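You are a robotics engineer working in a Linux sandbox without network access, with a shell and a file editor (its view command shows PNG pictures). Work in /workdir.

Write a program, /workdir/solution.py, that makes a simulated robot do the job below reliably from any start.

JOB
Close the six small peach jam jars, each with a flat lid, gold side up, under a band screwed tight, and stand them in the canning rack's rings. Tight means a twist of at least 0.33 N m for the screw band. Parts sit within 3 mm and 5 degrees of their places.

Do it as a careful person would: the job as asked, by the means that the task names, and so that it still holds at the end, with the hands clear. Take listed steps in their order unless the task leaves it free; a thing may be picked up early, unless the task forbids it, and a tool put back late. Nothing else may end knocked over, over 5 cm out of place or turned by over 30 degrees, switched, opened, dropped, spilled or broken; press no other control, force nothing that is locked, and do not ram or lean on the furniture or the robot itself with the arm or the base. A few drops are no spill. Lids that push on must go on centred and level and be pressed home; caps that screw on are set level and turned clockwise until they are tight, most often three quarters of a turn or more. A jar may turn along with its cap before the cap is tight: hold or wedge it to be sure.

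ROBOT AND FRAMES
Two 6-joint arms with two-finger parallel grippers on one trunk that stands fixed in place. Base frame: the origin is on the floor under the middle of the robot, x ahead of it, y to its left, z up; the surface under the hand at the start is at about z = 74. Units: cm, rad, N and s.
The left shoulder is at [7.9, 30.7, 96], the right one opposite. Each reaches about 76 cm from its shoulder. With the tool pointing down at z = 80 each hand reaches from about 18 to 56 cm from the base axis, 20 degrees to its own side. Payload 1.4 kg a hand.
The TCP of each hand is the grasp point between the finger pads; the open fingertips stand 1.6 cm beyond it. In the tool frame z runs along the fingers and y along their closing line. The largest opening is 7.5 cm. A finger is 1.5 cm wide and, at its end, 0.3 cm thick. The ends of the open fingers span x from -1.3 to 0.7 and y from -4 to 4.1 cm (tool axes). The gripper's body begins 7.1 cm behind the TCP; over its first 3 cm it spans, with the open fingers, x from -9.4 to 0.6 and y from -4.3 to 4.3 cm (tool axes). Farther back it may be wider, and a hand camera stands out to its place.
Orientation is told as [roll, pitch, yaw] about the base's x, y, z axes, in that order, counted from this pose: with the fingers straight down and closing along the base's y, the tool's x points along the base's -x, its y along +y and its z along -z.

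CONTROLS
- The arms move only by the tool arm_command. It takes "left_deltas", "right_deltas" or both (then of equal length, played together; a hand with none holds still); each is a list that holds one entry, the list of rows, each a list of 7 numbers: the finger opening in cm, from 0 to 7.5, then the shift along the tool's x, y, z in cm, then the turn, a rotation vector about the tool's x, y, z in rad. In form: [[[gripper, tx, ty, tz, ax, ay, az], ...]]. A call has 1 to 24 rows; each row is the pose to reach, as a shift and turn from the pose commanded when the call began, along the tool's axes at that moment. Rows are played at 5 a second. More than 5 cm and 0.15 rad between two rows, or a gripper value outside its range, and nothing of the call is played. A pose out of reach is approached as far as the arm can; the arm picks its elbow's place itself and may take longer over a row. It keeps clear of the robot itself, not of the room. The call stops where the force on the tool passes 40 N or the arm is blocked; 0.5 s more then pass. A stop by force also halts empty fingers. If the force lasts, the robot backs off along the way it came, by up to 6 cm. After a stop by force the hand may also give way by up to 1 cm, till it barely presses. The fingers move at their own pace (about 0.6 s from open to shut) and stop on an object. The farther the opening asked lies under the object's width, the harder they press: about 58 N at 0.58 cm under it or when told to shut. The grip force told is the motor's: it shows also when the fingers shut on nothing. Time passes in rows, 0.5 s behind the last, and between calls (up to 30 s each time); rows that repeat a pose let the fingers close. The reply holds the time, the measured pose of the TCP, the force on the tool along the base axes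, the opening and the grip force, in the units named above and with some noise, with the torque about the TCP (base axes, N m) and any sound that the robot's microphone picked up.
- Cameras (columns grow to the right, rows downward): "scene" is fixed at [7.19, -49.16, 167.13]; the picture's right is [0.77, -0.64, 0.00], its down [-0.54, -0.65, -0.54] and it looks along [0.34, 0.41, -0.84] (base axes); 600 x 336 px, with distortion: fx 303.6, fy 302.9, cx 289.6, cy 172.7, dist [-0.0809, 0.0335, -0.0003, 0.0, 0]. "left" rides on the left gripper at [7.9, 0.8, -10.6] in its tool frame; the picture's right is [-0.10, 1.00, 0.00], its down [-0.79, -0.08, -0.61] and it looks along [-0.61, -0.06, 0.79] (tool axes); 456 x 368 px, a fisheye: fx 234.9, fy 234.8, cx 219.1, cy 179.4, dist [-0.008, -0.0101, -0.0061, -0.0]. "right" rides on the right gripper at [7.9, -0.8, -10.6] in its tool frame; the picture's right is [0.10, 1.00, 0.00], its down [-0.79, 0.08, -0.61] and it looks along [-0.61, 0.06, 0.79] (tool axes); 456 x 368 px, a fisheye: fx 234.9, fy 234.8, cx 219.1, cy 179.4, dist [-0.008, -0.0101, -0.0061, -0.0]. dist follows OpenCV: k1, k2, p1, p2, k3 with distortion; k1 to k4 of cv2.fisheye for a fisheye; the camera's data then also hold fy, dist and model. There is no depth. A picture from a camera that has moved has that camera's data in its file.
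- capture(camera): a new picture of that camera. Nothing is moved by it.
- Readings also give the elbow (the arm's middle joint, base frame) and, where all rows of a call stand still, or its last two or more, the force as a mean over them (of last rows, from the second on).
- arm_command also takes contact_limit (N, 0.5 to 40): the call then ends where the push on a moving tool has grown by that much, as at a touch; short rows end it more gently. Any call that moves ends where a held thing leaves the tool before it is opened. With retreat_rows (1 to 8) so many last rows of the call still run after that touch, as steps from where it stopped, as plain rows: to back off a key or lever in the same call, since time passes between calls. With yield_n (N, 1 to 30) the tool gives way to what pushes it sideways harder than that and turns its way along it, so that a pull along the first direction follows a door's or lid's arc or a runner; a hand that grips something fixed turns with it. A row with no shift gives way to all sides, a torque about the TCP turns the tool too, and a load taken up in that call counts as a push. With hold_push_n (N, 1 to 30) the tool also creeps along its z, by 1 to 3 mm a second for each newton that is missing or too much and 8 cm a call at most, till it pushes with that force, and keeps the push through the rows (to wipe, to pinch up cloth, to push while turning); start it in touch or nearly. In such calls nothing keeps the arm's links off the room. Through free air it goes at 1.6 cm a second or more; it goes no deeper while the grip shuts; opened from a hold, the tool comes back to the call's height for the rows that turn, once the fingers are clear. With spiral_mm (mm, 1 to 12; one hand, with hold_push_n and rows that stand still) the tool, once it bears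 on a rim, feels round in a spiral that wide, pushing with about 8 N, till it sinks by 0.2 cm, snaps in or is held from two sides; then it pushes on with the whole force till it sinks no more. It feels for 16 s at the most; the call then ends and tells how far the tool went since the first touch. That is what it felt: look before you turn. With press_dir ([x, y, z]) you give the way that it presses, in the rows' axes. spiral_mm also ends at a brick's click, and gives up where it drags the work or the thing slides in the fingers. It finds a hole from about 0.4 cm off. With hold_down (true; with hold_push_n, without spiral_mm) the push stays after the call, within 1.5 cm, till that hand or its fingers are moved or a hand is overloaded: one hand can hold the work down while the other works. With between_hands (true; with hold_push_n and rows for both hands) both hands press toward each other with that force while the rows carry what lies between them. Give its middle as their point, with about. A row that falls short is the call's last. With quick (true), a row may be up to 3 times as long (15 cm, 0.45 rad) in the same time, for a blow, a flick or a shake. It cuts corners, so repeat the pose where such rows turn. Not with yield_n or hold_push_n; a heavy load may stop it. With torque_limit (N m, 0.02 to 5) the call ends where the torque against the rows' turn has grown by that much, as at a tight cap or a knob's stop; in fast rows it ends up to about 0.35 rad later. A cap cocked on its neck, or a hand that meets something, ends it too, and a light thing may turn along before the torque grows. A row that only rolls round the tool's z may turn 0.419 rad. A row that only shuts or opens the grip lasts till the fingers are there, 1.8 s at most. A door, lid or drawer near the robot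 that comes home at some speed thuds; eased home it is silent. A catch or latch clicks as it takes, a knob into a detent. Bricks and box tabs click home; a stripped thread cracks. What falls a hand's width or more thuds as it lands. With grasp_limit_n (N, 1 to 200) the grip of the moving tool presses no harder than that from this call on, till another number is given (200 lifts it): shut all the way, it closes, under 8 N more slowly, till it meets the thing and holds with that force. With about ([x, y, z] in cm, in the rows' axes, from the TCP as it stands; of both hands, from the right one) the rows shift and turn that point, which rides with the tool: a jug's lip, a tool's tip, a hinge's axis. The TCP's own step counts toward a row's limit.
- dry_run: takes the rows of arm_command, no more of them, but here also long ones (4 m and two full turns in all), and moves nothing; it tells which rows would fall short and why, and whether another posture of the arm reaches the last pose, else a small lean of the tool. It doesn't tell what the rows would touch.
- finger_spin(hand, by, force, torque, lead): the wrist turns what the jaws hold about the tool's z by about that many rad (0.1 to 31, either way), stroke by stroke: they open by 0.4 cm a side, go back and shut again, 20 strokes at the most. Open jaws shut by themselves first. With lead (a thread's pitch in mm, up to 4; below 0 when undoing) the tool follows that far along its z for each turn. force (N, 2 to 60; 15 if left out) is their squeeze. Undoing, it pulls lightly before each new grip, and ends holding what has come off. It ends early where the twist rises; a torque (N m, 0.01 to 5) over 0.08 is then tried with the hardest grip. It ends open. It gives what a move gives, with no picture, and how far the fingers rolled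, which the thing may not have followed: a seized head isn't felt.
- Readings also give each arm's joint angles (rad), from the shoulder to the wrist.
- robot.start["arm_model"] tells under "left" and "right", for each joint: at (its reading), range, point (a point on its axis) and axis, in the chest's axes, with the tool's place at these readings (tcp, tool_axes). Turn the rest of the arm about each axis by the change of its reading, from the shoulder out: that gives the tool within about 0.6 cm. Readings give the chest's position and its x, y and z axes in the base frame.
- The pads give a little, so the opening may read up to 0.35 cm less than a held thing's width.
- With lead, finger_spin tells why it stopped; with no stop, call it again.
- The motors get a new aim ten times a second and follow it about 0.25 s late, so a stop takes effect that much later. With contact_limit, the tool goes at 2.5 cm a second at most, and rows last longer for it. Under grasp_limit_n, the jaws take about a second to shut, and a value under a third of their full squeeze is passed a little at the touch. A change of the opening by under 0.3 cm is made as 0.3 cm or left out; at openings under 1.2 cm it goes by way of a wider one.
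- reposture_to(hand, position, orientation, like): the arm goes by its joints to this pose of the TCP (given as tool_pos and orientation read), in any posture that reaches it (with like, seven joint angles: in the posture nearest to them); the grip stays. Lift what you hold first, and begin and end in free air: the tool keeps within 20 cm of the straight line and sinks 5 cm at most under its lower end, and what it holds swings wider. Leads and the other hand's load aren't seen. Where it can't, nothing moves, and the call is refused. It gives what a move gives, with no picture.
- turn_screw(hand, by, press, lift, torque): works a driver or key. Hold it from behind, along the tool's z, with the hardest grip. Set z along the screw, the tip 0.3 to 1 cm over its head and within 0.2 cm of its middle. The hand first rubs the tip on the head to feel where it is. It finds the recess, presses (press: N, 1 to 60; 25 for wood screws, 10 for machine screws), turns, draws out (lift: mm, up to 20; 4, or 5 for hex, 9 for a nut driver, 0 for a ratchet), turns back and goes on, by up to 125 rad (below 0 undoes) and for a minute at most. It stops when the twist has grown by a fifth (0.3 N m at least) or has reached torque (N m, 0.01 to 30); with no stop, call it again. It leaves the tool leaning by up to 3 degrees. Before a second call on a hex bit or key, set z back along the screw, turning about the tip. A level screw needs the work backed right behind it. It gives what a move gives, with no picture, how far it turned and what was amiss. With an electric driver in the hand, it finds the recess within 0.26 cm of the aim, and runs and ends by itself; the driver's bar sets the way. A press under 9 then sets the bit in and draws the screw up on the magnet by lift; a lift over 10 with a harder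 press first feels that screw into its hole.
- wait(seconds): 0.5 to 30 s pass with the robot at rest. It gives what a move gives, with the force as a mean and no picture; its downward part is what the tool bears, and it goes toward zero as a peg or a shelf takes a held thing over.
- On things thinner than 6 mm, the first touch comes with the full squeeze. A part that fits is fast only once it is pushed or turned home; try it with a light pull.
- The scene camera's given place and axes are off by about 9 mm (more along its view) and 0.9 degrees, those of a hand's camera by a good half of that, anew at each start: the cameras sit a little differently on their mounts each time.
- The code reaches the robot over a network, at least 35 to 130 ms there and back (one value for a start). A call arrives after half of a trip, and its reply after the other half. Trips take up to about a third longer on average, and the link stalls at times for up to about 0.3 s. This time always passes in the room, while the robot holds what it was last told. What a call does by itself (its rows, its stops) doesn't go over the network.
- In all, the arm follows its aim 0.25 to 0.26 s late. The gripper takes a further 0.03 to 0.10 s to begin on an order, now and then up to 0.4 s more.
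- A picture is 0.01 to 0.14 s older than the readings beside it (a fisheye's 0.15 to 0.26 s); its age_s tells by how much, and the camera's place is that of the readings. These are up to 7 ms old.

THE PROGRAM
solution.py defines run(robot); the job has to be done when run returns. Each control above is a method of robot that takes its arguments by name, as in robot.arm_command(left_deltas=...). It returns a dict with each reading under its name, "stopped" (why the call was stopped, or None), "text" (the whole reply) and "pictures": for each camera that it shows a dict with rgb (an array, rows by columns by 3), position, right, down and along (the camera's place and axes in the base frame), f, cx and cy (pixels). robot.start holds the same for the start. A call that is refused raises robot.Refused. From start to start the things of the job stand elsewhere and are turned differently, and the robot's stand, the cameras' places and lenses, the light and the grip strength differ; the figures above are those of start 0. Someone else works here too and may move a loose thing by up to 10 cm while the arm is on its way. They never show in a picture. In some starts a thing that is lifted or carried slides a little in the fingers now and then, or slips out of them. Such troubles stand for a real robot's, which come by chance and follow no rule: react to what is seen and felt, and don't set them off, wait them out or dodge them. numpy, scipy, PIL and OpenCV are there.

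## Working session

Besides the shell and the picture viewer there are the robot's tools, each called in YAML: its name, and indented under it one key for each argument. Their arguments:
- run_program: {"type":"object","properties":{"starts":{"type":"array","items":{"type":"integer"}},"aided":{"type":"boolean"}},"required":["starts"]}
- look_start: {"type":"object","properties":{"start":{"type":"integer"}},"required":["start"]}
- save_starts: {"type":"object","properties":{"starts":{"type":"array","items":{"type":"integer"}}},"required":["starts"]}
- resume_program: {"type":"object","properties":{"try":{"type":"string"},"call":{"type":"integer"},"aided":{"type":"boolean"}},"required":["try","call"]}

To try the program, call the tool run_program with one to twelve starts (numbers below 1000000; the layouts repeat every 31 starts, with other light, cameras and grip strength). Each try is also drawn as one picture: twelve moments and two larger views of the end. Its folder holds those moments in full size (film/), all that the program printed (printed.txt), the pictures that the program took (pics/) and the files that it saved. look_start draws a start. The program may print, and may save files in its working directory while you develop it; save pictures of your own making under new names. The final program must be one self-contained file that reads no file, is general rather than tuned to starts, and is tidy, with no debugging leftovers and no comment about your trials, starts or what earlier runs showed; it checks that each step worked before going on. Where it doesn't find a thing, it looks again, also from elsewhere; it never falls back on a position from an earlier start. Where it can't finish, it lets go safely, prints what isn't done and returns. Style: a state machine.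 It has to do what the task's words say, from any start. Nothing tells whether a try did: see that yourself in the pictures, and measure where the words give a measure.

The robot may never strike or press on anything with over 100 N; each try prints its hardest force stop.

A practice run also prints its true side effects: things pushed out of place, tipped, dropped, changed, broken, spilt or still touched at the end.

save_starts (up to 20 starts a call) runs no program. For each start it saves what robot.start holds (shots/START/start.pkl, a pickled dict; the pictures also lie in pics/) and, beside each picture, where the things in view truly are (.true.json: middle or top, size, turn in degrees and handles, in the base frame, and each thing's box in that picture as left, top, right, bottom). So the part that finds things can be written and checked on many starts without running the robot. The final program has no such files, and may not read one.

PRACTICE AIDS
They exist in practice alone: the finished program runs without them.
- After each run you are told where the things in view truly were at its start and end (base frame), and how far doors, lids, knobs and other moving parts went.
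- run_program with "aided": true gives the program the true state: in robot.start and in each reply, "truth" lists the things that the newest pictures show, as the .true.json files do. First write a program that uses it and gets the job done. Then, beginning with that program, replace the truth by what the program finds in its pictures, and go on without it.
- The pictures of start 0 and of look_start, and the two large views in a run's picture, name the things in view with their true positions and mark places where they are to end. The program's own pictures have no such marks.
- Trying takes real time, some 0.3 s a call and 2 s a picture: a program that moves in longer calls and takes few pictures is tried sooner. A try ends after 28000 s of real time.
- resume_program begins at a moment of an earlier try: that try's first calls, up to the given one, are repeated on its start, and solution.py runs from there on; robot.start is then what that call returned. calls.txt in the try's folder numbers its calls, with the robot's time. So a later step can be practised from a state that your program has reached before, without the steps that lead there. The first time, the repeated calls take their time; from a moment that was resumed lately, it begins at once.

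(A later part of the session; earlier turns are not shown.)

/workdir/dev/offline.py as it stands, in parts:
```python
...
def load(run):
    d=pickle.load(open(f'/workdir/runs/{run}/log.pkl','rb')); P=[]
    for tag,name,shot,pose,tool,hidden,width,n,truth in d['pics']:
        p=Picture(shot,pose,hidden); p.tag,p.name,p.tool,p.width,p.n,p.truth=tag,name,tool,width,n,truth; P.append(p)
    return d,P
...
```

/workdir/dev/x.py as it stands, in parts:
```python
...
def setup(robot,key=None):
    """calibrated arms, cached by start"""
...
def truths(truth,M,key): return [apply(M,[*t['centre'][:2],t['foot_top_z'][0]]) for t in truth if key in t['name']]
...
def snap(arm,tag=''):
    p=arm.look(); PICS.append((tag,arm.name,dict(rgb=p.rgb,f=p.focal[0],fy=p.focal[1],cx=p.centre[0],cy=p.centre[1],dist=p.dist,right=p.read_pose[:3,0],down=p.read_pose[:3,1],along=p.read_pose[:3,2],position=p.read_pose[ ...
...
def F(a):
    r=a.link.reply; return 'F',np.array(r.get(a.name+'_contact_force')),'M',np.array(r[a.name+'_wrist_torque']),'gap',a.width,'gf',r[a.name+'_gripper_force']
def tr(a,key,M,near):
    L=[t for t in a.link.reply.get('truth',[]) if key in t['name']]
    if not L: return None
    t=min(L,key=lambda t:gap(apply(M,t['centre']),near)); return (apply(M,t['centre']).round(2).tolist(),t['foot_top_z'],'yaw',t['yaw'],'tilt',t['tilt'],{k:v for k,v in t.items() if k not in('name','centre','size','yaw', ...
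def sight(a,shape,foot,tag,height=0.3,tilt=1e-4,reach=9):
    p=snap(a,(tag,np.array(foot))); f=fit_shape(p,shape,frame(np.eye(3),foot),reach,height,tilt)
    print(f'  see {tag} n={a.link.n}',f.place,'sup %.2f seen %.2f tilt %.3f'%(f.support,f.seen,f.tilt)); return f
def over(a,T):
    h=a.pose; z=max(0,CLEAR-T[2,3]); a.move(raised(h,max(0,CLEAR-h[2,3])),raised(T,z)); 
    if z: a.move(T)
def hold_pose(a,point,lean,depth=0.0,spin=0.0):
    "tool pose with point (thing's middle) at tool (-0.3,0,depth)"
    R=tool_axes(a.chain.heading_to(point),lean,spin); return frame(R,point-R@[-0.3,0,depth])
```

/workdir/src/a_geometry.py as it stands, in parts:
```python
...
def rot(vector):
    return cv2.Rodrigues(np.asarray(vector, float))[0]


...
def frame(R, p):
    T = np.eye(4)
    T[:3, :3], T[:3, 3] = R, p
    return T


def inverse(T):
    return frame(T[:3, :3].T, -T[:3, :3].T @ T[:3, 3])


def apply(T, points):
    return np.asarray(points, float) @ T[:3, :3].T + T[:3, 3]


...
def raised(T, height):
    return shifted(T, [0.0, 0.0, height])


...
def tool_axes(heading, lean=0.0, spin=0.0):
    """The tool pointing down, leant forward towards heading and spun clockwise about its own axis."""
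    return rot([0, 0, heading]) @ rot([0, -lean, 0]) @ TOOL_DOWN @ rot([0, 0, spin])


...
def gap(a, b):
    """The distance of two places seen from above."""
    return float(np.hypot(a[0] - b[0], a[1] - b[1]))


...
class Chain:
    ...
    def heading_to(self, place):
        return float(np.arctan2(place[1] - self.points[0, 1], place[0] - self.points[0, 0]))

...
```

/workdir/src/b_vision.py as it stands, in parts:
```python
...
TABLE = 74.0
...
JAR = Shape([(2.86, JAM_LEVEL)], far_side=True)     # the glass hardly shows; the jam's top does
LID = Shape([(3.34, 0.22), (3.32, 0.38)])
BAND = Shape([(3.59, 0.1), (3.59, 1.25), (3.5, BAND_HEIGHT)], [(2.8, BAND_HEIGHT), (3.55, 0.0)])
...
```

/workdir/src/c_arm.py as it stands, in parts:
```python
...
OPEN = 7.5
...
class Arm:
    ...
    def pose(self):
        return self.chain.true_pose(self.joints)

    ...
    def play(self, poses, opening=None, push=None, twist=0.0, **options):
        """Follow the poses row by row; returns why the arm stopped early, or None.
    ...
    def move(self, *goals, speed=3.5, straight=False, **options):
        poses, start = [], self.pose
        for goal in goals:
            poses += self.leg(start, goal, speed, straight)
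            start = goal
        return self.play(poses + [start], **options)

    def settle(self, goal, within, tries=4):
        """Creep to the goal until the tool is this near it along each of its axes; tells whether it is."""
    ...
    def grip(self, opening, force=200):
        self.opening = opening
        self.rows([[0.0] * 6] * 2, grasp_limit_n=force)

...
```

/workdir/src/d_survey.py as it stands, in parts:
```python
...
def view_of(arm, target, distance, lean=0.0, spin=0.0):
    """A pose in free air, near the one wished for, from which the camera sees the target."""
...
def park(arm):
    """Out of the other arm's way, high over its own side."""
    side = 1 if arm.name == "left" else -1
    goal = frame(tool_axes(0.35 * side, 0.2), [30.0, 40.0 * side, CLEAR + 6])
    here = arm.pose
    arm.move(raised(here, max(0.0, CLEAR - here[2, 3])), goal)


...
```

```bash
cd /workdir; cat src/c_arm.py src/d_survey.py
```

```text
# ---------------------------------------------------------------- one arm

OPEN = 7.5
BASE_PITCH = -0.015      # the arms' feet usually stand tilted back by this much
FINGERTIPS = np.array([[0.63, -3.86, 1.12], [0.63, 3.86, 1.12]])    # their corners seen by the camera


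class Setback(Exception):
    """A step did not work; the state machine looks again and decides anew."""


class Arm:
    """An arm with its camera. Poses are true ones, as far as the calibration knows them."""

    def __init__(self, link, name):
        self.link, self.name = link, name
        start = link.reply
        chest = frame(np.array(start["chest axes"]).T, start["chest position"])
        self.chain = Chain(start["arm_model"][name], chest)
        self.read_mount = inverse(self.read_pose) @ Picture(start["pictures"][name]).read_pose
        self.mount = self.read_mount
        self.hidden = None
        self.opening = OPEN
        self.aim = None                 # the commanded pose, while the hand presses
        self.rack_views = []
        self.greys = []

    def reading(self, what):
        return self.link.reply[f"{self.name}_{what}"]

    @property
    def read_pose(self):
        R = Rotation.from_euler("xyz", self.reading("orientation")).as_matrix()
        return frame(R @ TOOL_DOWN, self.reading("tool_pos"))

    @property
    def joints(self):
        read = np.array(self.reading("joint angles"))[JOINTS]
        fine = self.chain.read_joints(self.read_pose, read)
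        return read if fine is None else fine

    @property
    def pose(self):
        return self.chain.true_pose(self.joints)

    @property
    def width(self):
        return self.reading("finger_gap")

    def look(self):
        picture = Picture(self.link.call("capture", camera=self.name)["pictures"][self.name], hidden=self.hidden)
        picture.joints = self.joints
        picture.tool = self.chain.true_pose(picture.joints)
        picture.pose = picture.tool @ self.mount
        return picture

    def reaches(self, *poses, margin=0.06):
        return all(self.chain.true_joints(T, self.chain.first_guess(T), margin) is not None for T in poses)

    def swing(self, A, B, share):
        """A pose on the way from A to B that goes round the shoulder."""
        shoulder = self.chain.points[0]
        a, b = self.chain.heading_to(A[:3, 3]), self.chain.heading_to(B[:3, 3])
        return turned(between(A, turned(B, a - b, shoulder), share), (b - a) * share, shoulder)

    def leg(self, A, B, speed, straight=False):
        """Rows from A to B that start and end gently, at up to speed cm a row."""
        way = (lambda s: between(A, B, s)) if straight else (lambda s: self.swing(A, B, s))
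        marks = [way(s) for s in np.linspace(0, 1, 5)]
        length = sum(np.linalg.norm(Q[:3, 3] - P[:3, 3]) for P, Q in zip(marks, marks[1:]))
        turn = sum(np.linalg.norm(rotvec(Q[:3, :3] @ P[:3, :3].T)) for P, Q in zip(marks, marks[1:]))
        cruise = int(np.ceil(max(length / speed, turn / 0.125, 1e-3)))
        paces = np.array([0.3, 0.7] + [1.0] * (cruise - 2) + [0.7, 0.3] if cruise > 1 else [0.6, 0.4])
        return [way(s) for s in np.cumsum(paces) / paces.sum()]

    def play(self, poses, opening=None, push=None, twist=0.0, **options):
        """Follow the poses row by row; returns why the arm stopped early, or None.

        With push (N, one number or one for each pose) the soft joints are aimed beyond the poses so that
        the fingertips press straight down with that force."""
        if opening is not None:
            self.opening = opening
        q, aims = self.joints, []
        for T, force in zip(poses, np.broadcast_to(push or 0.0 if np.ndim(push) == 0 else push, len(poses))):
            q = self.chain.true_joints(T, q, margin=0.0)
            if q is None:
                raise Setback(f"a pose is out of the {self.name} arm's reach")
            aims.append(self.chain.read_pose(q + self.chain.lead(q, force, twist)))
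        origin = self.read_pose if self.aim is None else self.aim
        for first in range(0, len(aims), 24):
            steps = [inverse(origin) @ T for T in aims[first:first + 24]]
            stopped = self.rows([[*D[:3, 3], *rotvec(D[:3, :3])] for D in steps], **options)
            if stopped:
                self.aim = None
                return stopped
            origin = aims[first + len(steps) - 1]
        self.aim = None if push is None else origin
        return None

    def rows(self, rows, **options):
        rows = [[float(v) for v in (self.opening, *row)] for row in rows]
        return self.link.call("arm_command", **{f"{self.name}_deltas": [rows]}, **options)["stopped"]

    def move(self, *goals, speed=3.5, straight=False, **options):
        poses, start = [], self.pose
        for goal in goals:
            poses += self.leg(start, goal, speed, straight)
            start = goal
        return self.play(poses + [start], **options)

    def settle(self, goal, within, tries=4):
        """Creep to the goal until the tool is this near it along each of its axes; tells whether it is."""
        for attempt in range(tries + 1):
            here = self.pose
            error = inverse(here) @ goal
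            if np.all(np.abs(error[:3, 3]) < within) and np.linalg.norm(rotvec(error[:3, :3])) < 0.015:
                return True
            if attempt < tries:
                self.play(self.leg(here, goal, 1.0, straight=True))
        return False

    def grip(self, opening, force=200):
        self.opening = opening
        self.rows([[0.0] * 6] * 2, grasp_limit_n=force)

    # ---- calibration on the rack's grid of holes

    def note_rack(self, picture):
        """Keep what a picture tells of the camera's pose over the rack's grid."""
        self.greys.append(picture.bright)
        found = find_holes(picture)
        if found is None:
            return None
        pixels, cells, turn = found
        holes = np.c_[cells * HOLE_PITCH, np.zeros(len(cells))]
        R = rot([0, 0, turn])
        guess = inverse(frame(R, np.mean(picture.on_plane(pixels, PLATE) - holes @ R.T, axis=0))) @ picture.pose

        def moved(x):
            return guess @ frame(rot(x[3:]), x[:3])

        fit = least_squares(lambda x: (picture.image_of(apply(inverse(moved(x)), holes)) - pixels).ravel(),
                            np.zeros(6), loss="soft_l1", f_scale=0.3)
        if np.median(np.abs(fit.fun)) > 0.25:
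            return None
        camera = moved(fit.x)
        self.rack_views.append((picture.joints, camera, holes))
        return apply(picture.pose @ inverse(camera), holes)

    def calibrate(self, picture):
        """Fit the joints' offsets, the base and the camera's mount; returns the rack's pose, or None."""
        grey = np.median(self.greys, axis=0)
        tips = find_fingertips(grey, picture.image_of(apply(inverse(self.read_mount), FINGERTIPS)))
        chain, views = self.chain, self.rack_views
        prior = np.r_[np.radians([0.3, 0.4, 2.5, 2.0, 2.5]), [0.5] * 3, [0.007] * 3, 0.6, 0.004, 0.008, 9, 9, 1]
        first = chain.true_pose(views[0][0]) @ self.mount @ inverse(views[0][1])
        first = frame(rot([0, 0, rotvec(first[:3, :3])[2]]), [*first[:2, 3], PLATE])

        def adopt(x):
            chain.offsets = np.r_[0.0, x[:5]]
            self.mount = frame(rot(x[8:11]) @ self.read_mount[:3, :3], self.read_mount[:3, 3] + x[5:8])
            R = rot([x[12], x[13] + BASE_PITCH, 0])
            chain.base = frame(R, chain.points[0] - R @ chain.points[0] + [0, 0, x[11]])
            return frame(rot([0, 0, x[16]]) @ first[:3, :3], first[:3, 3] + [x[14], x[15], 0])

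        def align(grid):
            """For each view, the whole steps and quarter turns that lay its holes on the common grid."""
            shifts = []
            for q, camera, holes in views:
                seen = inverse(grid) @ chain.true_pose(q) @ self.mount @ inverse(camera)
                R = rot([0, 0, np.round(rotvec(seen[:3, :3])[2] / (np.pi / 2)) * np.pi / 2])
                middle = holes.mean(axis=0)
                steps = np.round((apply(seen, middle) - R @ middle) / HOLE_PITCH) * [1, 1, 0]
                shifts.append(frame(R, steps * HOLE_PITCH))
            return shifts

        def errors(x, shifts, trust):
            grid, found = adopt(x), []
            for (q, camera, holes), shift in zip(views, shifts):
                E = inverse(chain.true_pose(q)) @ grid @ shift @ camera @ inverse(self.mount)
                found.append(np.r_[trust * E[:3, 3] / 0.06, cv2.Rodrigues(E[:3, :3])[0].ravel() / 0.002])
            fingers = (picture.image_of(apply(inverse(self.mount), FINGERTIPS)) - tips).ravel() / 0.25
            return np.concatenate([*found, fingers, x / prior])

        x = np.zeros(len(prior))
        for trust in (0.0, 0.3, 1.0):
            shifts = align(adopt(x))
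            fit = least_squares(errors, x, args=(shifts, trust), loss="soft_l1", f_scale=2, x_scale=prior, max_nfev=12)
            x = fit.x
        self.misfit = float(np.sqrt(np.mean(fit.fun[:-len(prior)] ** 2)))
        self.hidden = gripper_mask(grey, tips)
        grid = adopt(x)
        rack = rack_in_grid(np.vstack([apply(shift, view[2]) for view, shift in zip(views, shifts)]))
        return None if rack is None or self.misfit > 2.5 else grid @ rack


def gripper_mask(grey, tips):
    """The pixels that the open hand hides, from the median of its pictures."""
    u, v = np.round(tips.mean(axis=0)).astype(int)
    level = (np.median(grey[v + 130:v + 170, u - 40:u + 40]) + np.median(grey[v - 60:v + 40, u - 30:u + 30])) / 2
    dark = grey < level
    dark[:int(tips[:, 1].min()) - 4] = False
    dark[v + 135:] = True
    _, labels = cv2.connectedComponents(dark.astype(np.uint8))
    return cv2.dilate((labels == labels[-1, u]).astype(np.uint8), np.ones((5, 5), np.uint8)) > 0


def rack_in_grid(holes):
    """The rack's pose in a grid of which these holes were seen, or None if they leave it open."""
    cells = np.round(holes[:, :2] / HOLE_PITCH).astype(int)
    options = []
    for size, turn in ((HOLE_COUNT, 0.0), (HOLE_COUNT[::-1], np.pi / 2)):
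        middle = np.median(cells, axis=0).astype(int) - size // 2
        for step in np.ndindex(13, 13):
            low = middle + np.array(step) - 6
            inside = np.all((cells >= low) & (cells < low + size), axis=1).sum()
            options.append((inside, *(low + (size - 1) / 2) * HOLE_PITCH, turn))
    (count, x, y, turn), (second, *_) = sorted(options, reverse=True)[:2]
    return frame(rot([0, 0, turn]), [x, y, 0]) if count >= second + 3 and count > 0.9 * len(cells) else None


class Link:
    """The robot, with its newest readings."""

    def __init__(self, robot):
        self.robot, self.reply = robot, dict(robot.start)

    def call(self, control, **arguments):
        try:
            reply = getattr(self.robot, control)(**arguments)
        except self.robot.Refused as refusal:
            raise Setback(f"{control} was refused: {refusal}") from None
        self.reply.update(reply)
        return reply


# ---------------------------------------------------------------- calibrating the arms

SIGHT = np.array([-0.26, 0.0, 0.966])       # the middle of the camera's clear view, in the tool's axes
CLEAR = TABLE + 17.0                        # the hand is above everything from this height on
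RACK_GUESSES = ((45, 8), (38, 8), (52, 8), (45, 22), (45, -6))
RACK_VIEWS = ((0.15, -0.7, 36), (0.3, -1.4, 32), (0.7, -0.6, 37), (0.8, 0.1, 35),      # lean, spin, distance
              (0.6, 0.9, 33), (0.3, 1.4, 34), (0.0, 0.6, 31), (0.1, 0.0, 29))


def view_of(arm, target, distance, lean=0.0, spin=0.0):
    """A pose in free air, near the one wished for, from which the camera sees the target."""
    heading = arm.chain.heading_to(target)
    for more in np.arange(0.0, 0.9, 0.08):
        R = tool_axes(heading, lean + more, spin)
        T = frame(R, target - R @ (SIGHT * distance + arm.mount[:3, 3]))
        T = raised(T, max(0.0, CLEAR - min(T[2, 3], apply(T, arm.mount[:3, 3])[2])))
        if arm.reaches(T, margin=0.12):
            return T
    return None


def park(arm):
    """Out of the other arm's way, high over its own side."""
    side = 1 if arm.name == "left" else -1
    goal = frame(tool_axes(0.35 * side, 0.2), [30.0, 40.0 * side, CLEAR + 6])
    here = arm.pose
    arm.move(raised(here, max(0.0, CLEAR - here[2, 3])), goal)


def survey_rack(arm):
    """Calibrate the arm on the rack's holes; returns the rack's pose as this arm knows it."""
    holes = None
    for x, y in RACK_GUESSES:
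        arm.move(view_of(arm, np.array([x, y, PLATE]), 38, 0.3))
        holes = arm.note_rack(arm.look())
        if holes is not None:
            break
    else:
        raise Setback("the rack is not to be seen")
    for sweep in range(3):
        for lean, spin, distance in RACK_VIEWS:
            middle = (holes.min(axis=0) + holes.max(axis=0)) / 2
            view = view_of(arm, middle, distance + 2 * sweep, lean, spin * (1 - 0.2 * sweep))
            if view is None:
                continue
            arm.move(view)
            picture = arm.look()
            more = arm.note_rack(picture)
            holes = holes if more is None else np.vstack([holes, more])
        rack = arm.calibrate(picture) if len(arm.rack_views) >= 7 else None
        if rack is not None:
            return rack
    raise Setback(f"the {arm.name} arm could not be calibrated")


def calibrate_arms(arms):
    """Calibrate both arms and give them one frame; returns the rack's pose in it."""
    racks = []
    for arm in arms:
        park(arm)
    for arm in arms:
        racks.append(survey_rack(arm))
        park(arm)
    if racks[0][:3, 0] @ racks[1][:3, 0] < 0:
        racks[1] = turned(racks[1], np.pi, racks[1][:3, 3])
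    rack = between(*racks, 0.5)
    for arm, own in zip(arms, racks):
        arm.chain.base = rack @ inverse(own) @ arm.chain.base
    return rack
```

```bash
cd /workdir; cat build.sh dev/x.py dev/e_lid.py dev/e_band.py dev/e_screw.py dev/e_close.py dev/offline.py tmp/mont.py tmp/lay.py tmp/t21.py
```

```text
#!/bin/bash
# build.sh [experiment files...]  -> solution.py
cd /workdir; cat src/[a-z]_*.py "$@" > solution.py; python -m py_compile solution.py && wc -l solution.py
import pickle,os,time,hashlib
np.set_printoptions(linewidth=200,suppress=True,precision=2)
LOG=[]
class XLink(Link):
    def call(s,control,**kw):
        r=Link.call(s,control,**kw); s.n=getattr(s,'n',0)+1
        if control!='capture': LOG.append((s.n,control,kw,{k:v for k,v in r.items() if k not in('pictures','truth')}))
        if r.get('stopped'): print(f'  [{s.n}] stopped:',r['stopped'])
        return r
def setup(robot,key=None):
    """calibrated arms, cached by start"""
    start=robot.start
    key=key or __import__('re').search(r'start(\d+)',os.getcwd()).group(1)
    path=f'/workdir/cache/{key}.pkl'; c=pickle.load(open(path,'rb')) if os.path.exists(path) else None
    class R: pass
    link=XLink(robot); now=dict(link.reply); now.pop('pictures',None)
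    if c: link.reply=dict(c['start'])
    arms=[Arm(link,h) for h in HANDS]; link.reply.update(now)
    if c:
        for a in arms: a.chain.offsets,a.chain.base,a.mount,a.hidden=c[a.name]
        rack=c['rack']; start=c['start']
    else:
        rack=calibrate_arms(arms); os.makedirs('/workdir/cache',exist_ok=True)
        pickle.dump(dict(start=dict(start),rack=rack,**{a.name:(a.chain.offsets,a.chain.base,a.mount,a.hidden) for a in arms}),open(path,'wb'))
        for a in arms: print(a.name,len(a.rack_views),'misfit %.2f'%a.misfit,np.degrees(a.chain.offsets),a.chain.base[:3,3])
    print('key',key)
    M=None
    if 'truth' in start:
        t=[t for t in start['truth'] if 'rack' in t['name']][0]; yaw=np.radians(t['yaw']); a=rotvec(rack[:3,:3])[2]; yw=a+((yaw-a+np.pi/2)%np.pi-np.pi/2)
        M=rack@inverse(frame(rot([0,0,yw]),[*t['centre'][:2],PLATE]))
    return link,arms,rack,M,start
def truths(truth,M,key): return [apply(M,[*t['centre'][:2],t['foot_top_z'][0]]) for t in truth if key in t['name']]
PICS=[]
def snap(arm,tag=''):
    p=arm.look(); PICS.append((tag,arm.name,dict(rgb=p.rgb,f=p.focal[0],fy=p.focal[1],cx=p.centre[0],cy=p.centre[1],dist=p.dist,right=p.read_pose[:3,0],down=p.read_pose[:3,1],along=p.read_pose[:3,2],position=p.read_pose[:3,3]),p.pose,p.tool,arm.hidden,arm.width,arm.link.n,arm.link.reply.get('truth'))); return p
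def save(**kw): pickle.dump(dict(log=LOG,pics=PICS,**kw),open('log.pkl','wb'))
def run(robot):
    try: experiment(robot)
    except Exception:
        import traceback; traceback.print_exc(file=__import__('sys').stdout)
    save()
def F(a):
    r=a.link.reply; return 'F',np.array(r.get(a.name+'_contact_force')),'M',np.array(r[a.name+'_wrist_torque']),'gap',a.width,'gf',r[a.name+'_gripper_force']
def tr(a,key,M,near):
    L=[t for t in a.link.reply.get('truth',[]) if key in t['name']]
    if not L: return None
    t=min(L,key=lambda t:gap(apply(M,t['centre']),near)); return (apply(M,t['centre']).round(2).tolist(),t['foot_top_z'],'yaw',t['yaw'],'tilt',t['tilt'],{k:v for k,v in t.items() if k not in('name','centre','size','yaw','tilt','foot_top_z','box')})
def sight(a,shape,foot,tag,height=0.3,tilt=1e-4,reach=9):
    p=snap(a,(tag,np.array(foot))); f=fit_shape(p,shape,frame(np.eye(3),foot),reach,height,tilt)
    print(f'  see {tag} n={a.link.n}',f.place,'sup %.2f seen %.2f tilt %.3f'%(f.support,f.seen,f.tilt)); return f
def over(a,T):
    h=a.pose; z=max(0,CLEAR-T[2,3]); a.move(raised(h,max(0,CLEAR-h[2,3])),raised(T,z)); 
    if z: a.move(T)
def hold_pose(a,point,lean,depth=0.0,spin=0.0):
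    "tool pose with point (thing's middle) at tool (-0.3,0,depth)"
    R=tool_axes(a.chain.heading_to(point),lean,spin); return frame(R,point-R@[-0.3,0,depth])
def experiment(robot):
    link,(L,R),rack,M,start=setup(robot); park(L); park(R)
    T0=start['truth']; near=lambda a,k:sorted(truths(T0,M,k),key=a.chain.distance_to)
    # touch the table
    a=R; a.grip(0)
    for xy in ([36,-52],[22,-3]):
        T=frame(tool_axes(a.chain.heading_to(xy)),[*xy,77.5]); over(a,T); a.settle(T,0.1); print('before',*F(a))
        a.play(a.leg(a.pose,raised(T,-3.2),0.3,True),contact_limit=5); print('touch',a.pose[:3,3],*F(a)); print(link.reply['text'][:300] if xy[0]==36 else '')
        a.move(raised(T,5))
    a.grip(OPEN)
    jar=near(R,'jam jar')[0]; lid=near(R,'lid')[1]; lean=0.3
    over(a,raised(hold_pose(a,lid+[0,0,.3],lean,0.8),4)); f=sight(a,LID,lid,'lid'); print(tr(a,'lid',M,lid))
    G=hold_pose(a,f.place+[0,0,.3],lean,0.8); a.settle(raised(G,2),0.1); a.move(G,speed=0.8,straight=True); print('settled',a.settle(G,[.2,.15,.15]),(inverse(a.pose)@G)[:3,3],*F(a))
    a.grip(0,12); print(*F(a)); snap(a,('held',apply(a.pose,[0,0,1]))); print(tr(a,'lid',M,lid))
    here=a.pose; inhand=inverse(here)@frame(np.eye(3),f.place); a.move(raised(here,5),speed=1.5,straight=True); print(*F(a))
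    g=sight(a,LID,(a.pose@inhand)[:3,3],'held',0.2,0.05); print('  expected',(a.pose@inhand)[:3,3],tr(a,'lid',M,lid))
    over(a,raised(hold_pose(a,jar+[0,0,10],lean,0.8),9)); j=sight(a,JAR,jar,'jar'); print(tr(a,'jam jar',M,jar))
    g=sight(a,LID,(a.pose@inhand)[:3,3],'held',0.2,0.05); print('  expected',(a.pose@inhand)[:3,3],tr(a,'lid',M,jar))
    G=turned(frame(np.eye(3),[*j.place[:2],TABLE+9.7]),a.chain.heading_to(jar)-a.chain.heading_to(lid),np.array([*j.place[:2],0]))@inverse(inhand)
    a.move(raised(G,0.6),speed=1.5); print('settled',a.settle(raised(G,0.6),0.07),*F(a)); snap(a,('above',jar+[0,0,10])); print(tr(a,'lid',M,jar))
    a.move(G,speed=0.3,straight=True); print((a.pose@inhand)[:3,3],*F(a)); snap(a,('on',jar+[0,0,10])); print(tr(a,'lid',M,jar))
    a.grip(OPEN); a.move(raised(a.pose,4),speed=1,straight=True); sight(a,LID,np.array([*j.place[:2],TABLE+9.7]),'placed'); print(tr(a,'lid',M,jar),tr(a,'jam jar',M,jar))
def experiment(robot):
    link,(L,R),rack,M,start=setup(robot)
    T0=start['truth']; near=lambda a,k:sorted(truths(T0,M,k),key=a.chain.distance_to)
    a=R; a.move(raised(a.pose,4)); a.grip(0); xy=[23,-5]
    T=frame(tool_axes(a.chain.heading_to(xy)),[*xy,76.3]); over(a,raised(T,2)); a.move(T,speed=.8); a.settle(T,0.1); print('before',*F(a)); LOG.append('press')
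    for i in range(7): a.rows([[0,0,.2,0,0,0],[0,0,.4,0,0,0],[0,0,.4,0,0,0],[0,0,.4,0,0,0]]); print(i,(inverse(T)@a.pose)[:3,3],rotvec((inverse(T)@a.pose)[:3,:3]),*F(a)[:4])
    a.rows([[0,0,-k,0,0,0] for k in (1,2,3,4,5,5)]); LOG.append('end'); a.grip(OPEN); park(a)
    a=L; jar=near(R,'jam jar')[0]; band=near(L,'band')[0]
    over(a,raised(hold_pose(a,band+[0,0,0],0,1.95),4)); f=sight(a,BAND,band,'band'); print(tr(a,'band',M,band))
    G=hold_pose(a,f.place,0,1.95); a.move(raised(G,1.8),speed=1); print(a.settle(raised(G,1.8),[.2,.05,.2])); f=sight(a,BAND,f.place,'band'); G=hold_pose(a,f.place,0,1.95)
    print(a.settle(raised(G,1.8),[.2,.05,.2])); a.move(G,speed=0.5,straight=True); print('settled',a.settle(G,[.2,.15,.12]),(inverse(a.pose)@G)[:3,3],*F(a))
    a.grip(0,40); print(*F(a)); snap(a,('held',apply(a.pose,[0,0,1]))); print(tr(a,'band',M,band))
    here=a.pose; inhand=inverse(here)@frame(np.eye(3),f.place); a.move(raised(here,5),speed=1.5,straight=True); print(*F(a))
    g=sight(a,BAND,(a.pose@inhand)[:3,3],'held',0.2,0.05); print('  expected',(a.pose@inhand)[:3,3],tr(a,'band',M,band)); inhand=inverse(a.pose)@g.pose; print('inhand',inhand[:3,3],inhand[:3,2])
    G=hold_pose(a,jar+[0,0,10],0,1.95,-1.8); V=G@frame(np.eye(3),[-5,0,-7]); over(a,V); j=sight(a,LID,jar+[0,0,9.65],'lid on jar'); print(tr(a,'lid',M,jar))
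    R_=tool_axes(a.chain.heading_to(jar),0,-1.8); G=frame(R_,[*j.place[:2],TABLE+10.3]-R_@inhand[:3,3])
    a.move(G,speed=1.5); print('settled',a.settle(G,0.05),(inverse(a.pose)@G)[:3,3],*F(a)); snap(a,('above',jar+[0,0,10])); print(tr(a,'band',M,jar),tr(a,'lid',M,jar))
    for i in range(6):
        a.rows([[0,0,.15,0,0,0],[0,0,.35,0,0,0],[0,0,.35,0,0,0]]); print(i,(a.pose@inhand)[:3,3],*F(a)[:4])
    snap(a,('on',jar+[0,0,10])); print(tr(a,'band',M,jar),tr(a,'lid',M,jar),tr(a,'jam jar',M,jar)); print(link.n)
def st(a,M,jar):
    snap(a,('s',jar+[0,0,10])); o=[]
    for k in ('band','jam jar'):
        t=tr(a,k,M,jar); o.append(f'{k[:3]} {t[0][:2]} z{t[1][0]} yaw {t[3]:.0f} t{t[5]} {t[6] or ""}' if t else '-')
    return ' | '.join(o)
def tq(a):
    q=a.joints; t=(a.chain.read_joints(a.aim,q)-q)*STIFFNESS; T,ax,pt=a.chain.links(q); J=np.vstack([np.cross(ax,apply(T,PINCH)-pt).T/100,ax.T]); return np.linalg.solve(J.T,t)
def experiment(robot):
    link,(L,R),rack,M,start=setup(robot); a=L
    jar=np.array([30.8,15,74]); hd=a.chain.heading_to(jar); inhand=np.array([-.3,0,1.3]); c=jar; z=82.65
    def at(spin,z): R_=tool_axes(hd,0,spin); return frame(R_,[*c[:2],z]-R_@inhand)
    band=lambda:apply(a.pose,inhand)
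    a.play([at(s,z+3) for s in np.linspace(1.6,-1.8,27)]+[at(-1.8,z+3)]); f=sight(a,BAND,np.array([*c[:2],z]),'band on jar',0.1); c=f.place.copy()
    a.settle(at(-1.8,z+2),[.2,.05,.2]); a.move(at(-1.8,z),speed=.6,straight=True); a.settle(at(-1.8,z),.1); a.grip(0); print(band(),*F(a),st(a,M,jar)); print('n',link.n)
    a.play([a.pose]*4,push=[4,8,12,12]); tw=0.1
    for i in range(16):
        P=(12,12,12,12,12,12,12,12,18,18,18,24,24,24,30,30)[i]; h=a.pose; b=band()
        a.play([turned(h,-.2*k,b) for k in (1/3,2/3,1,1,1)],push=P,twist=tw); w=tq(a); tw=float(np.clip(-w[5],0.05,0.8)); print(P,band(),'w',w,'Mz',F(a)[3][2],link.reply.get('sound',''),st(a,M,jar))
    a.play([a.pose]*2,push=P); a.play([a.pose]*5,push=[20,13,7,0,0]); a.play([a.pose]*2,push=0); a.aim=None; a.grip(OPEN); a.move(raised(a.pose,4),speed=1,straight=True); print(st(a,M,jar))
def experiment(robot):
    link,(L,R),rack,M,start=setup(robot); print('t',link.reply['time'],link.n)
    tr=start['truth']; near=lambda a,k:sorted(truths(tr,M,k),key=a.chain.distance_to)
    for a,kind,h in ((L,'jam jar',9.8),(R,'lid',0.4),(R,'band',1.5)):
        for c in near(a,kind)[:2]:
            top=c+[0,0,h]
            for lean,up,spin in ((0,8,0),(0.1,3.5,0),(0.35,4,0),(0.6,5,0),(0.2,4,0.9)):
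                if kind=='jam jar' and lean>0.5: lean=0.75; up=7
                T=frame(tool_axes(a.chain.heading_to(c),lean,spin),top+[0,0,up])
                if not a.reaches(T): continue
                if gap(a.pose[:3,3],c)>5: a.move(raised(a.pose,max(0,CLEAR-a.pose[2,3])),raised(T,max(0,CLEAR-T[2,3])) if a.reaches(raised(T,max(0,CLEAR-T[2,3]))) else T)
                a.move(T); print(kind,lean,(inverse(a.pose)@T)[:3,3]); snap(a,(kind,c))
        park(a)
    for a in (L,R):
        for d,lean in ((22,0),(24,0.5),(26,0.3)):
            a.move(view_of(a,rack[:3,3],d,lean)); snap(a,('rack',rack))
        park(a)
import pickle,sys,glob,json,time
for f in sorted(glob.glob('/workdir/src/[a-y]_*.py')): exec(compile(open(f).read(),f,'exec'))
sys.path.insert(0,'/workdir/tmp'); from mont import mont
np.set_printoptions(linewidth=200,suppress=True,precision=2)
class FakeRobot:
    Refused=KeyError
    def __init__(s,start): s.start=start
    def capture(s,camera): return {'pictures':{camera:s.next}}
def old_log(s,n=99):
    log=pickle.load(open(f'/workdir/runs/004_start{s}/log.pkl','rb')); link=Link(FakeRobot(log[0][1])); arms={h:Arm(link,h) for h in HANDS}; out={}; racks={}
    for h,a in arms.items():
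        E=[e for e in log if e[0]=='pic' and e[1]==h and e[2]=='rack']
        def look(e): link.reply.update(e[4]); link.robot.next=e[3]; return a.look()
        for e in E[:n]: p=look(e); a.note_rack(p)
        racks[h]=a.calibrate(p); out[h]=[look(e) for e in E]
    return log[0][1]['truth'],arms,out,racks
def draw(p,shape,pose,im,s):
    pts,_=contour(p,shape,pose)
    for u in p.project(apply(pose,pts)): cv2.circle(im,tuple(np.round((u+.5)*s-.5).astype(int).tolist()),1,(255,0,0),-1)

def load(run):
    d=pickle.load(open(f'/workdir/runs/{run}/log.pkl','rb')); P=[]
    for tag,name,shot,pose,tool,hidden,width,n,truth in d['pics']:
        p=Picture(shot,pose,hidden); p.tag,p.name,p.tool,p.width,p.n,p.truth=tag,name,tool,width,n,truth; P.append(p)
    return d,P
def crop(p,point,size=70,s=4,im=None):
    u=p.project(point); im=cv2.resize(p.rgb[...,::-1],None,fx=s,fy=s,interpolation=cv2.INTER_CUBIC) if im is None else im
    return cv2.getRectSubPix(im,(2*size*s,2*size*s),((u+.5)*s).tolist())
import sys,cv2,numpy as np
def mont(paths,out,cols=2,s=1.5,crop=None):
    ims=[]
    for p in paths:
        im=cv2.imread(p) if isinstance(p,str) else p
        if crop: im=im[crop[1]:crop[3],crop[0]:crop[2]]
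        im=cv2.resize(im,None,fx=s,fy=s,interpolation=cv2.INTER_CUBIC if s>1 else cv2.INTER_AREA)
        if isinstance(p,str): cv2.putText(im,p.split('/')[-1][:-4],(4,14),0,0.5,(0,255,0),1)
        ims.append(im)
    H=max(i.shape[0] for i in ims);W=max(i.shape[1] for i in ims)
    rows=(len(ims)+cols-1)//cols
    M=np.zeros((rows*H,cols*W,3),np.uint8)
    for k,i in enumerate(ims): M[k//cols*H:k//cols*H+i.shape[0],k%cols*W:k%cols*W+i.shape[1]]=i
    cv2.imwrite(out,M)
if __name__=='__main__':
    a=sys.argv
    crop=None
    if a[4].startswith('c='): crop=[int(x) for x in a.pop(4)[2:].split(',')]
    mont(a[4:],a[1],int(a[2]),float(a[3]),crop)
import json,cv2,numpy as np,sys
sys.path.insert(0,'/workdir/tmp'); from mont import mont
ims=[]
for s in range(20):
    th={}
    for c in ('scene','left','right'):
        d=json.load(open(f'/workdir/shots/{s}/pics/000_{c}.true.json'))
        L=d if isinstance(d,list) else d.get('things',d)
        for t in L:
            p=t['centre']; th[(t['name'],round(p[0]),round(p[1]))]=t
    k=2.6; im=np.full((int(90*k),int(145*k),3),255,np.uint8)
    P=lambda x,y:(int((80-y)*k),int((88-x)*k))
    for sy in (30,-30):
        cv2.circle(im,P(6,sy),int(46*k),(200,200,200),1); cv2.circle(im,P(6,sy),int(60*k),(230,200,200),1); cv2.circle(im,P(6,sy),4,(0,0,0),-1)
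    for (n,_,_),t in th.items():
        p=t['centre']
        if 'jar' in n: cv2.circle(im,P(*p[:2]),int(3.35*k),(0,120,255),-1)
        elif 'lid' in n: cv2.circle(im,P(*p[:2]),int(3.35*k),(0,200,200),-1)
        elif 'band' in n: cv2.circle(im,P(*p[:2]),int(3.6*k),(0,120,0),2)
        elif 'rack' in n:
            a=np.radians(t['yaw']); sz=t['size']
            R=np.array([[np.cos(a),-np.sin(a)],[np.sin(a),np.cos(a)]])
            c=[np.array(p[:2])+R@[i*sz[0]/2,j*sz[1]/2] for i,j in ((1,1),(1,-1),(-1,-1),(-1,1))]
            cv2.polylines(im,[np.array([P(*q) for q in c])],True,(90,90,90),2)
    cv2.putText(im,str(s),(4,16),0,.6,(0,0,255),2); cv2.rectangle(im,(0,0),(im.shape[1]-1,im.shape[0]-1),(0,0,0),1)
    ims.append(im)
mont(ims,'/workdir/tmp/a.png',4,1.0)
exec(open('dev/offline.py').read())
d,P=load(sys.argv[1]); ims=[crop(P[int(i)],apply(P[int(i)].tool,[0,0,2]),90,2) for i in sys.argv[2:]]
mont(ims,'tmp/a.png',4,1); print(len(P))
```

```bash
cd /workdir; python tmp/lay.py; python - <<'E'
import json
d=json.load(open('/workdir/shots/9/pics/000_scene.true.json'))
L=d if isinstance(d,list) else d.get('things',d)
for t in L: print(t)
E
```

```text
{'name': 'canning rack', 'centre': [50.4, 9.1, 75.6], 'size': [31.8, 18.4, 3.2], 'yaw': -91.0, 'tilt': 0, 'foot_top_z': [74.0, 77.2], 'box': [253, 145, 325, 199]}
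{'name': 'small peach jam jar', 'centre': [46.2, 53.7, 78.9], 'size': [6.7, 6.7, 9.8], 'yaw': 160.0, 'tilt': 0, 'foot_top_z': [74.0, 83.8], 'box': [217, 119, 230, 125]}
{'name': 'flat jam lid', 'centre': [47.3, -13.7, 76.0], 'size': [6.7, 6.7, 0.4], 'yaw': 178.0, 'tilt': 0, 'foot_top_z': [75.8, 76.2], 'box': [310, 203, 326, 218]}
{'name': 'small peach jam jar', 'centre': [43.6, 42.7, 78.9], 'size': [6.7, 6.7, 9.8], 'yaw': -171.0, 'tilt': 0, 'foot_top_z': [74.0, 83.8], 'box': [223, 120, 239, 141]}
{'name': 'flat jam lid', 'centre': [47.0, -23.7, 76.0], 'size': [6.7, 6.7, 0.4], 'yaw': 178.0, 'tilt': 0, 'foot_top_z': [75.8, 76.2], 'box': [325, 221, 342, 235]}
{'name': 'small peach jam jar', 'centre': [48.2, 32.6, 78.9], 'size': [6.7, 6.7, 9.8], 'yaw': 177.0, 'tilt': 0, 'foot_top_z': [74.0, 83.8]}
{'name': 'flat jam lid', 'centre': [46.6, -33.6, 76.0], 'size': [6.7, 6.7, 0.4], 'yaw': 178.0, 'tilt': 0, 'foot_top_z': [75.8, 76.2], 'box': [342, 238, 359, 253]}
{'name': 'small peach jam jar', 'centre': [70.9, 57.5, 78.9], 'size': [6.7, 6.7, 9.8], 'yaw': 153.0, 'tilt': 0, 'foot_top_z': [74.0, 83.8], 'box': [252, 75, 266, 97]}
{'name': 'flat jam lid', 'centre': [57.3, -14.0, 76.0], 'size': [6.7, 6.7, 0.4], 'yaw': 178.0, 'tilt': 0, 'foot_top_z': [75.8, 76.2], 'box': [328, 191, 344, 205]}
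{'name': 'small peach jam jar', 'centre': [57.1, 44.9, 78.9], 'size': [6.7, 6.7, 9.8], 'yaw': -96.0, 'tilt': 0, 'foot_top_z': [74.0, 83.8]}
{'name': 'flat jam lid', 'centre': [56.9, -24.0, 76.0], 'size': [6.7, 6.7, 0.4], 'yaw': 178.0, 'tilt': 0, 'foot_top_z': [75.8, 76.2], 'box': [344, 207, 360, 221]}
{'name': 'small peach jam jar', 'centre': [33.3, 13.0, 78.9], 'size': [6.7, 6.7, 9.8], 'yaw': -115.0, 'tilt': 0, 'foot_top_z': [74.0, 83.8], 'box': [243, 172, 260, 195]}
{'name': 'flat jam lid', 'centre': [56.6, -34.0, 76.0], 'size': [6.7, 6.7, 0.4], 'yaw': 178.0, 'tilt': 0, 'foot_top_z': [75.8, 76.2], 'box': [360, 224, 377, 240]}
{'name': 'screw band', 'centre': [28.0, -14.3, 74.8], 'size': [7.3, 7.2, 1.6], 'yaw': -142.0, 'tilt': 0, 'foot_top_z': [74.0, 75.5], 'box': [275, 232, 291, 249]}
{'name': 'screw band', 'centre': [33.3, 27.9, 74.8], 'size': [7.3, 7.2, 1.6], 'yaw': 178.0, 'tilt': 0, 'foot_top_z': [74.0, 75.5], 'box': [224, 160, 241, 174]}
{'name': 'screw band', 'centre': [33.0, 0.6, 74.8], 'size': [7.3, 7.2, 1.6], 'yaw': -133.0, 'tilt': 0, 'foot_top_z': [74.0, 75.5]}
```

View /workdir/tmp/a.png

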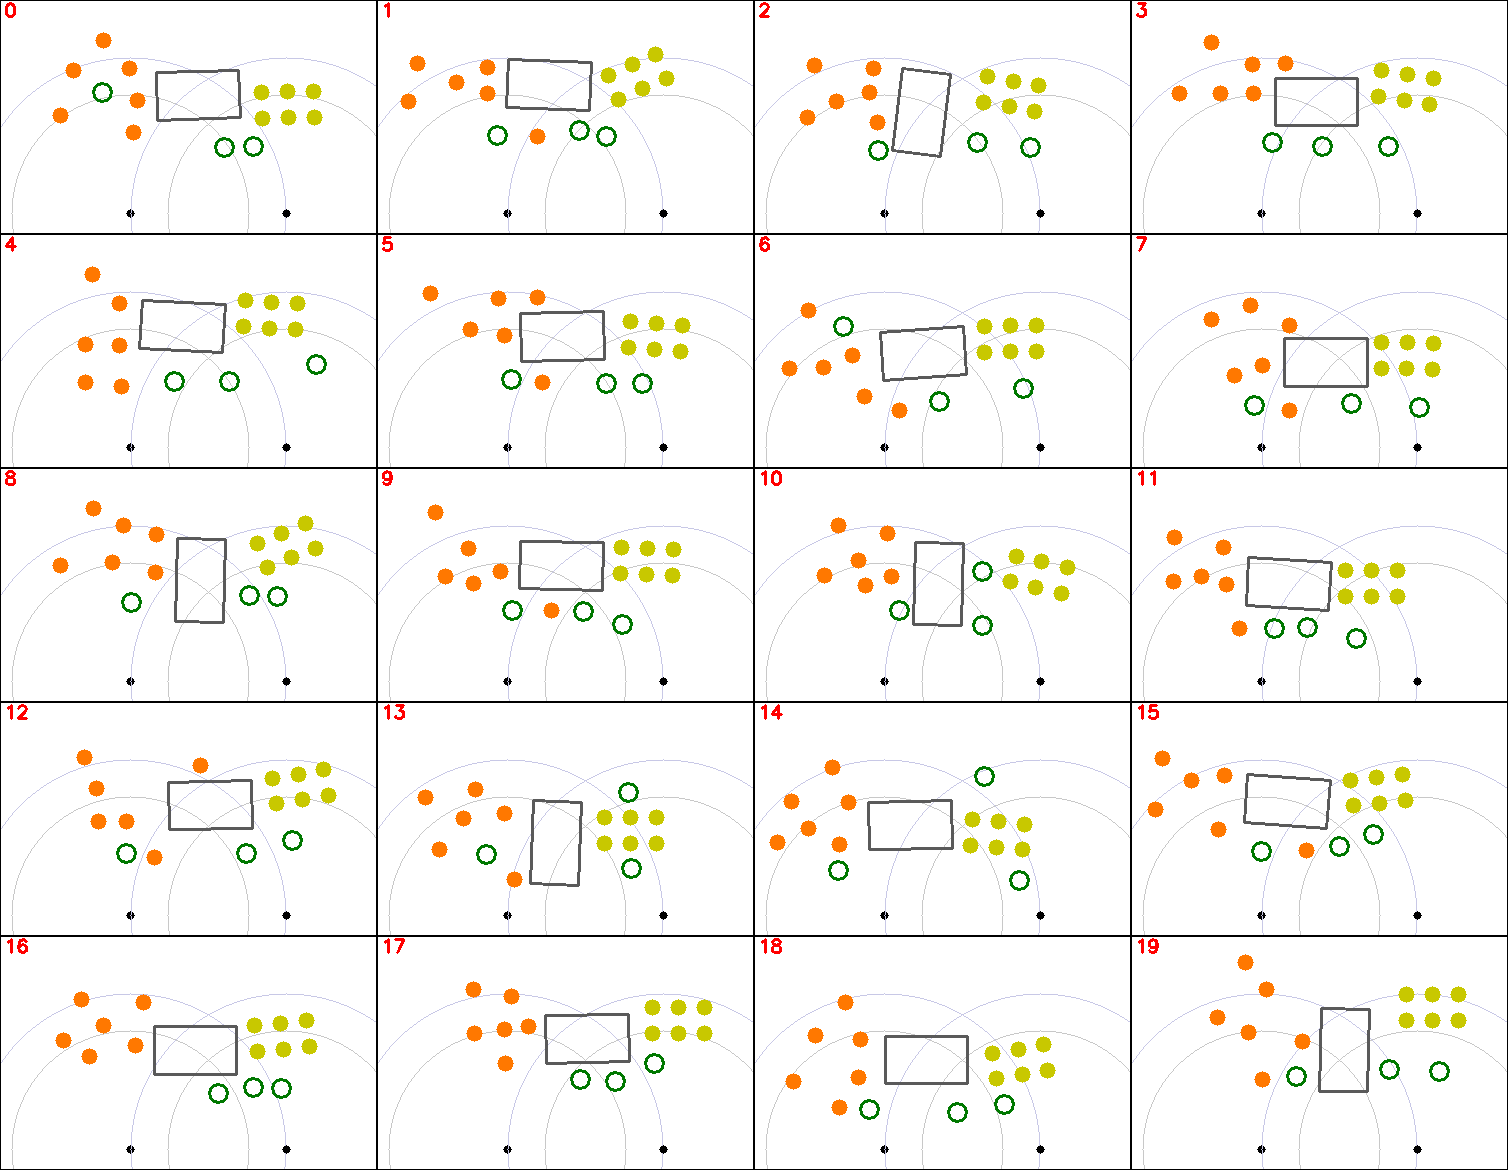

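View /workdir/start0/pics/000_scene.png

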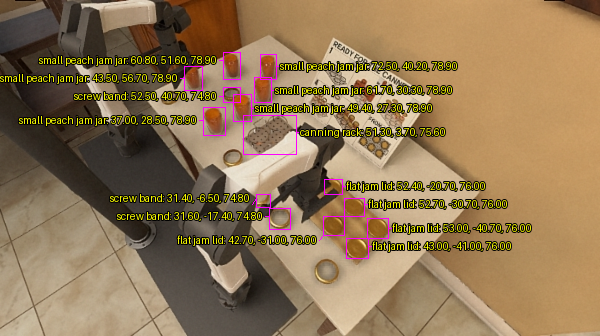

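```bash
cd /workdir; cat > dev/e_one.py <<'E'
def st(a,M,jar,tag='s'):
    snap(a,(tag,np.array(jar)+[0,0,10])); o=[]
    for k in ('band','lid','jam jar'):
        t=tr(a,k,M,jar); o.append(f'{k[:3]} {t[0][:2]} z{t[1][0]} yaw {t[3]:.0f} t{t[5]} {t[6] or ""}' if t and gap(t[0],jar)<6 else '-')
    return ' | '.join(o)
def put(a,inhand,spot,yaw0):
    return frame(rot([0,0,a.chain.heading_to(spot)-yaw0]),spot)@inverse(inhand)
def experiment(robot):
    link,(L,R),rack,M,start=setup(robot); park(L); park(R)
    T0=start['truth']; near=lambda a,k:sorted(truths(T0,M,k),key=a.chain.distance_to)
    W=np.array([24.,-4,TABLE])
    # jar
    a=L; jar=near(R,'jam jar')[0]; lean=0.9
    a.move(view_of(a,jar+[0,0,9],20,0.3)); f=sight(a,JAR,jar,'jar',0.1); print(tr(a,'jam jar',M,jar))
    G=hold_pose(a,f.place*[1,1,0]+[0,0,TABLE+7.3],lean,0.3)
    a.move(raised(G,10)); snap(a,('h10',jar+[0,0,8])); a.move(raised(G,5)); a.settle(raised(G,5),.15); snap(a,('h5',jar+[0,0,8]))
    a.move(G,speed=1,straight=True); print(a.settle(G,.2),*F(a)); snap(a,('h0',jar+[0,0,8])); a.grip(0,45); print(*F(a))
    inhand=inverse(a.pose)@frame(np.eye(3),[*f.place[:2],TABLE]); h=a.pose; a.move(raised(h,4),speed=1.5,straight=True); print('lifted',(a.pose@inhand)[:3,3],*F(a),st(a,M,jar))
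    P=put(a,inhand,W,a.chain.heading_to(jar)); a.move(raised(P,4)); a.move(raised(P,.8),speed=1); a.settle(raised(P,.8),.1); print((a.pose@inhand)[:3,3],*F(a),st(a,M,W))
    a.move(raised(P,-.6),speed=.4,straight=True); print('down',(a.pose@inhand)[:3,3],*F(a)); a.grip(OPEN); a.move(raised(a.pose,6),speed=1.5,straight=True); print(st(a,M,W)); park(a)
    # lid
    a=R; lid=near(R,'lid')[1]; lean=0.3
    over(a,raised(hold_pose(a,lid+[0,0,.3],lean,0.8),4)); f=sight(a,LID,lid,'lid',0.1)
    G=hold_pose(a,f.place+[0,0,.3],lean,0.8); a.settle(raised(G,2),0.1); a.move(G,speed=0.8,straight=True); a.settle(G,[.2,.15,.15])
    a.grip(0,12); here=a.pose; inhand=inverse(here)@frame(np.eye(3),f.place); a.move(raised(here,5),speed=1.5,straight=True)
    g=sight(a,LID,(a.pose@inhand)[:3,3],'held',0.2,0.05); print('  expected',(a.pose@inhand)[:3,3],*F(a)); inhand=inverse(a.pose)@g.pose
    over(a,raised(hold_pose(a,W+[0,0,10],lean,0.8),9)); j=sight(a,JAR,W,'jar',0.1); print(tr(a,'jam jar',M,W))
    G=put(a,inhand,np.array([*j.place[:2],TABLE+9.7]),a.chain.heading_to(lid))
    a.move(raised(G,0.6),speed=1.5); a.settle(raised(G,0.6),0.07); a.move(G,speed=0.3,straight=True); a.grip(OPEN); a.move(raised(a.pose,4),speed=1,straight=True); print(st(a,M,W)); jar=np.array([*j.place[:2],TABLE])
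    # band
    band=near(R,'band')[0]
    over(a,raised(hold_pose(a,band,0,1.95),4)); f=sight(a,BAND,band,'band',0.1)
    G=hold_pose(a,f.place,0,1.95); a.move(raised(G,1.8),speed=1); a.settle(raised(G,1.8),[.2,.05,.2]); f=sight(a,BAND,f.place,'band',0.1); G=hold_pose(a,f.place,0,1.95)
    a.settle(raised(G,1.8),[.2,.05,.2]); a.move(G,speed=0.5,straight=True); print('settled',a.settle(G,[.2,.15,.12]),(inverse(a.pose)@G)[:3,3],*F(a))
    a.grip(0); here=a.pose; inhand=inverse(here)@frame(np.eye(3),f.place); a.move(raised(here,5),speed=1.5,straight=True)
    g=sight(a,BAND,(a.pose@inhand)[:3,3],'held',0.2,0.05); ih=(inverse(a.pose)@g.pose)[:3,3]; print('inhand',ih,*F(a))
    hd=a.chain.heading_to(jar)
    def at(c,spin,z,hd=hd): R_=tool_axes(hd,0,spin); return frame(R_,[*c[:2],z]-R_@ih)
    over(a,at(jar,-1.9,84)@frame(np.eye(3),[-5,0,-7])); j=sight(a,LID,jar+[0,0,9.62],'lid on jar',0.1); c=j.place
    a.move(at(c,-1.9,84.4),speed=1.5); print('settled',a.settle(at(c,-1.9,84.4),0.05))
    for z in (84.0,83.6,83.2): a.move(at(c,-1.9,z),speed=.3,straight=True); print(apply(a.pose,ih),*F(a)[:4])
    print(st(a,M,W)); z=apply(a.pose,ih)[2]
    a.play([a.pose]*3,push=[4,8,8]); print('pushed',apply(a.pose,ih))
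    S=np.linspace(-1.9,1.9,33)[1:]; a.play([at(c,s,z-(s+1.9)*.62/6.28) for s in [*S,S[-1]]],push=8,twist=.05); print('turned',apply(a.pose,ih),*F(a)[:4],st(a,M,W))
    a.play([a.pose]*3,push=[4,0,0]); a.aim=None
    h=a.pose; a.move(raised(h,3),speed=1,straight=True); print('lifted',apply(a.pose,ih),*F(a),st(a,M,W)); print('N',link.n,ih,c)
E
./build.sh dev/x.py dev/e_one.py
```

```text
811 solution.py
```

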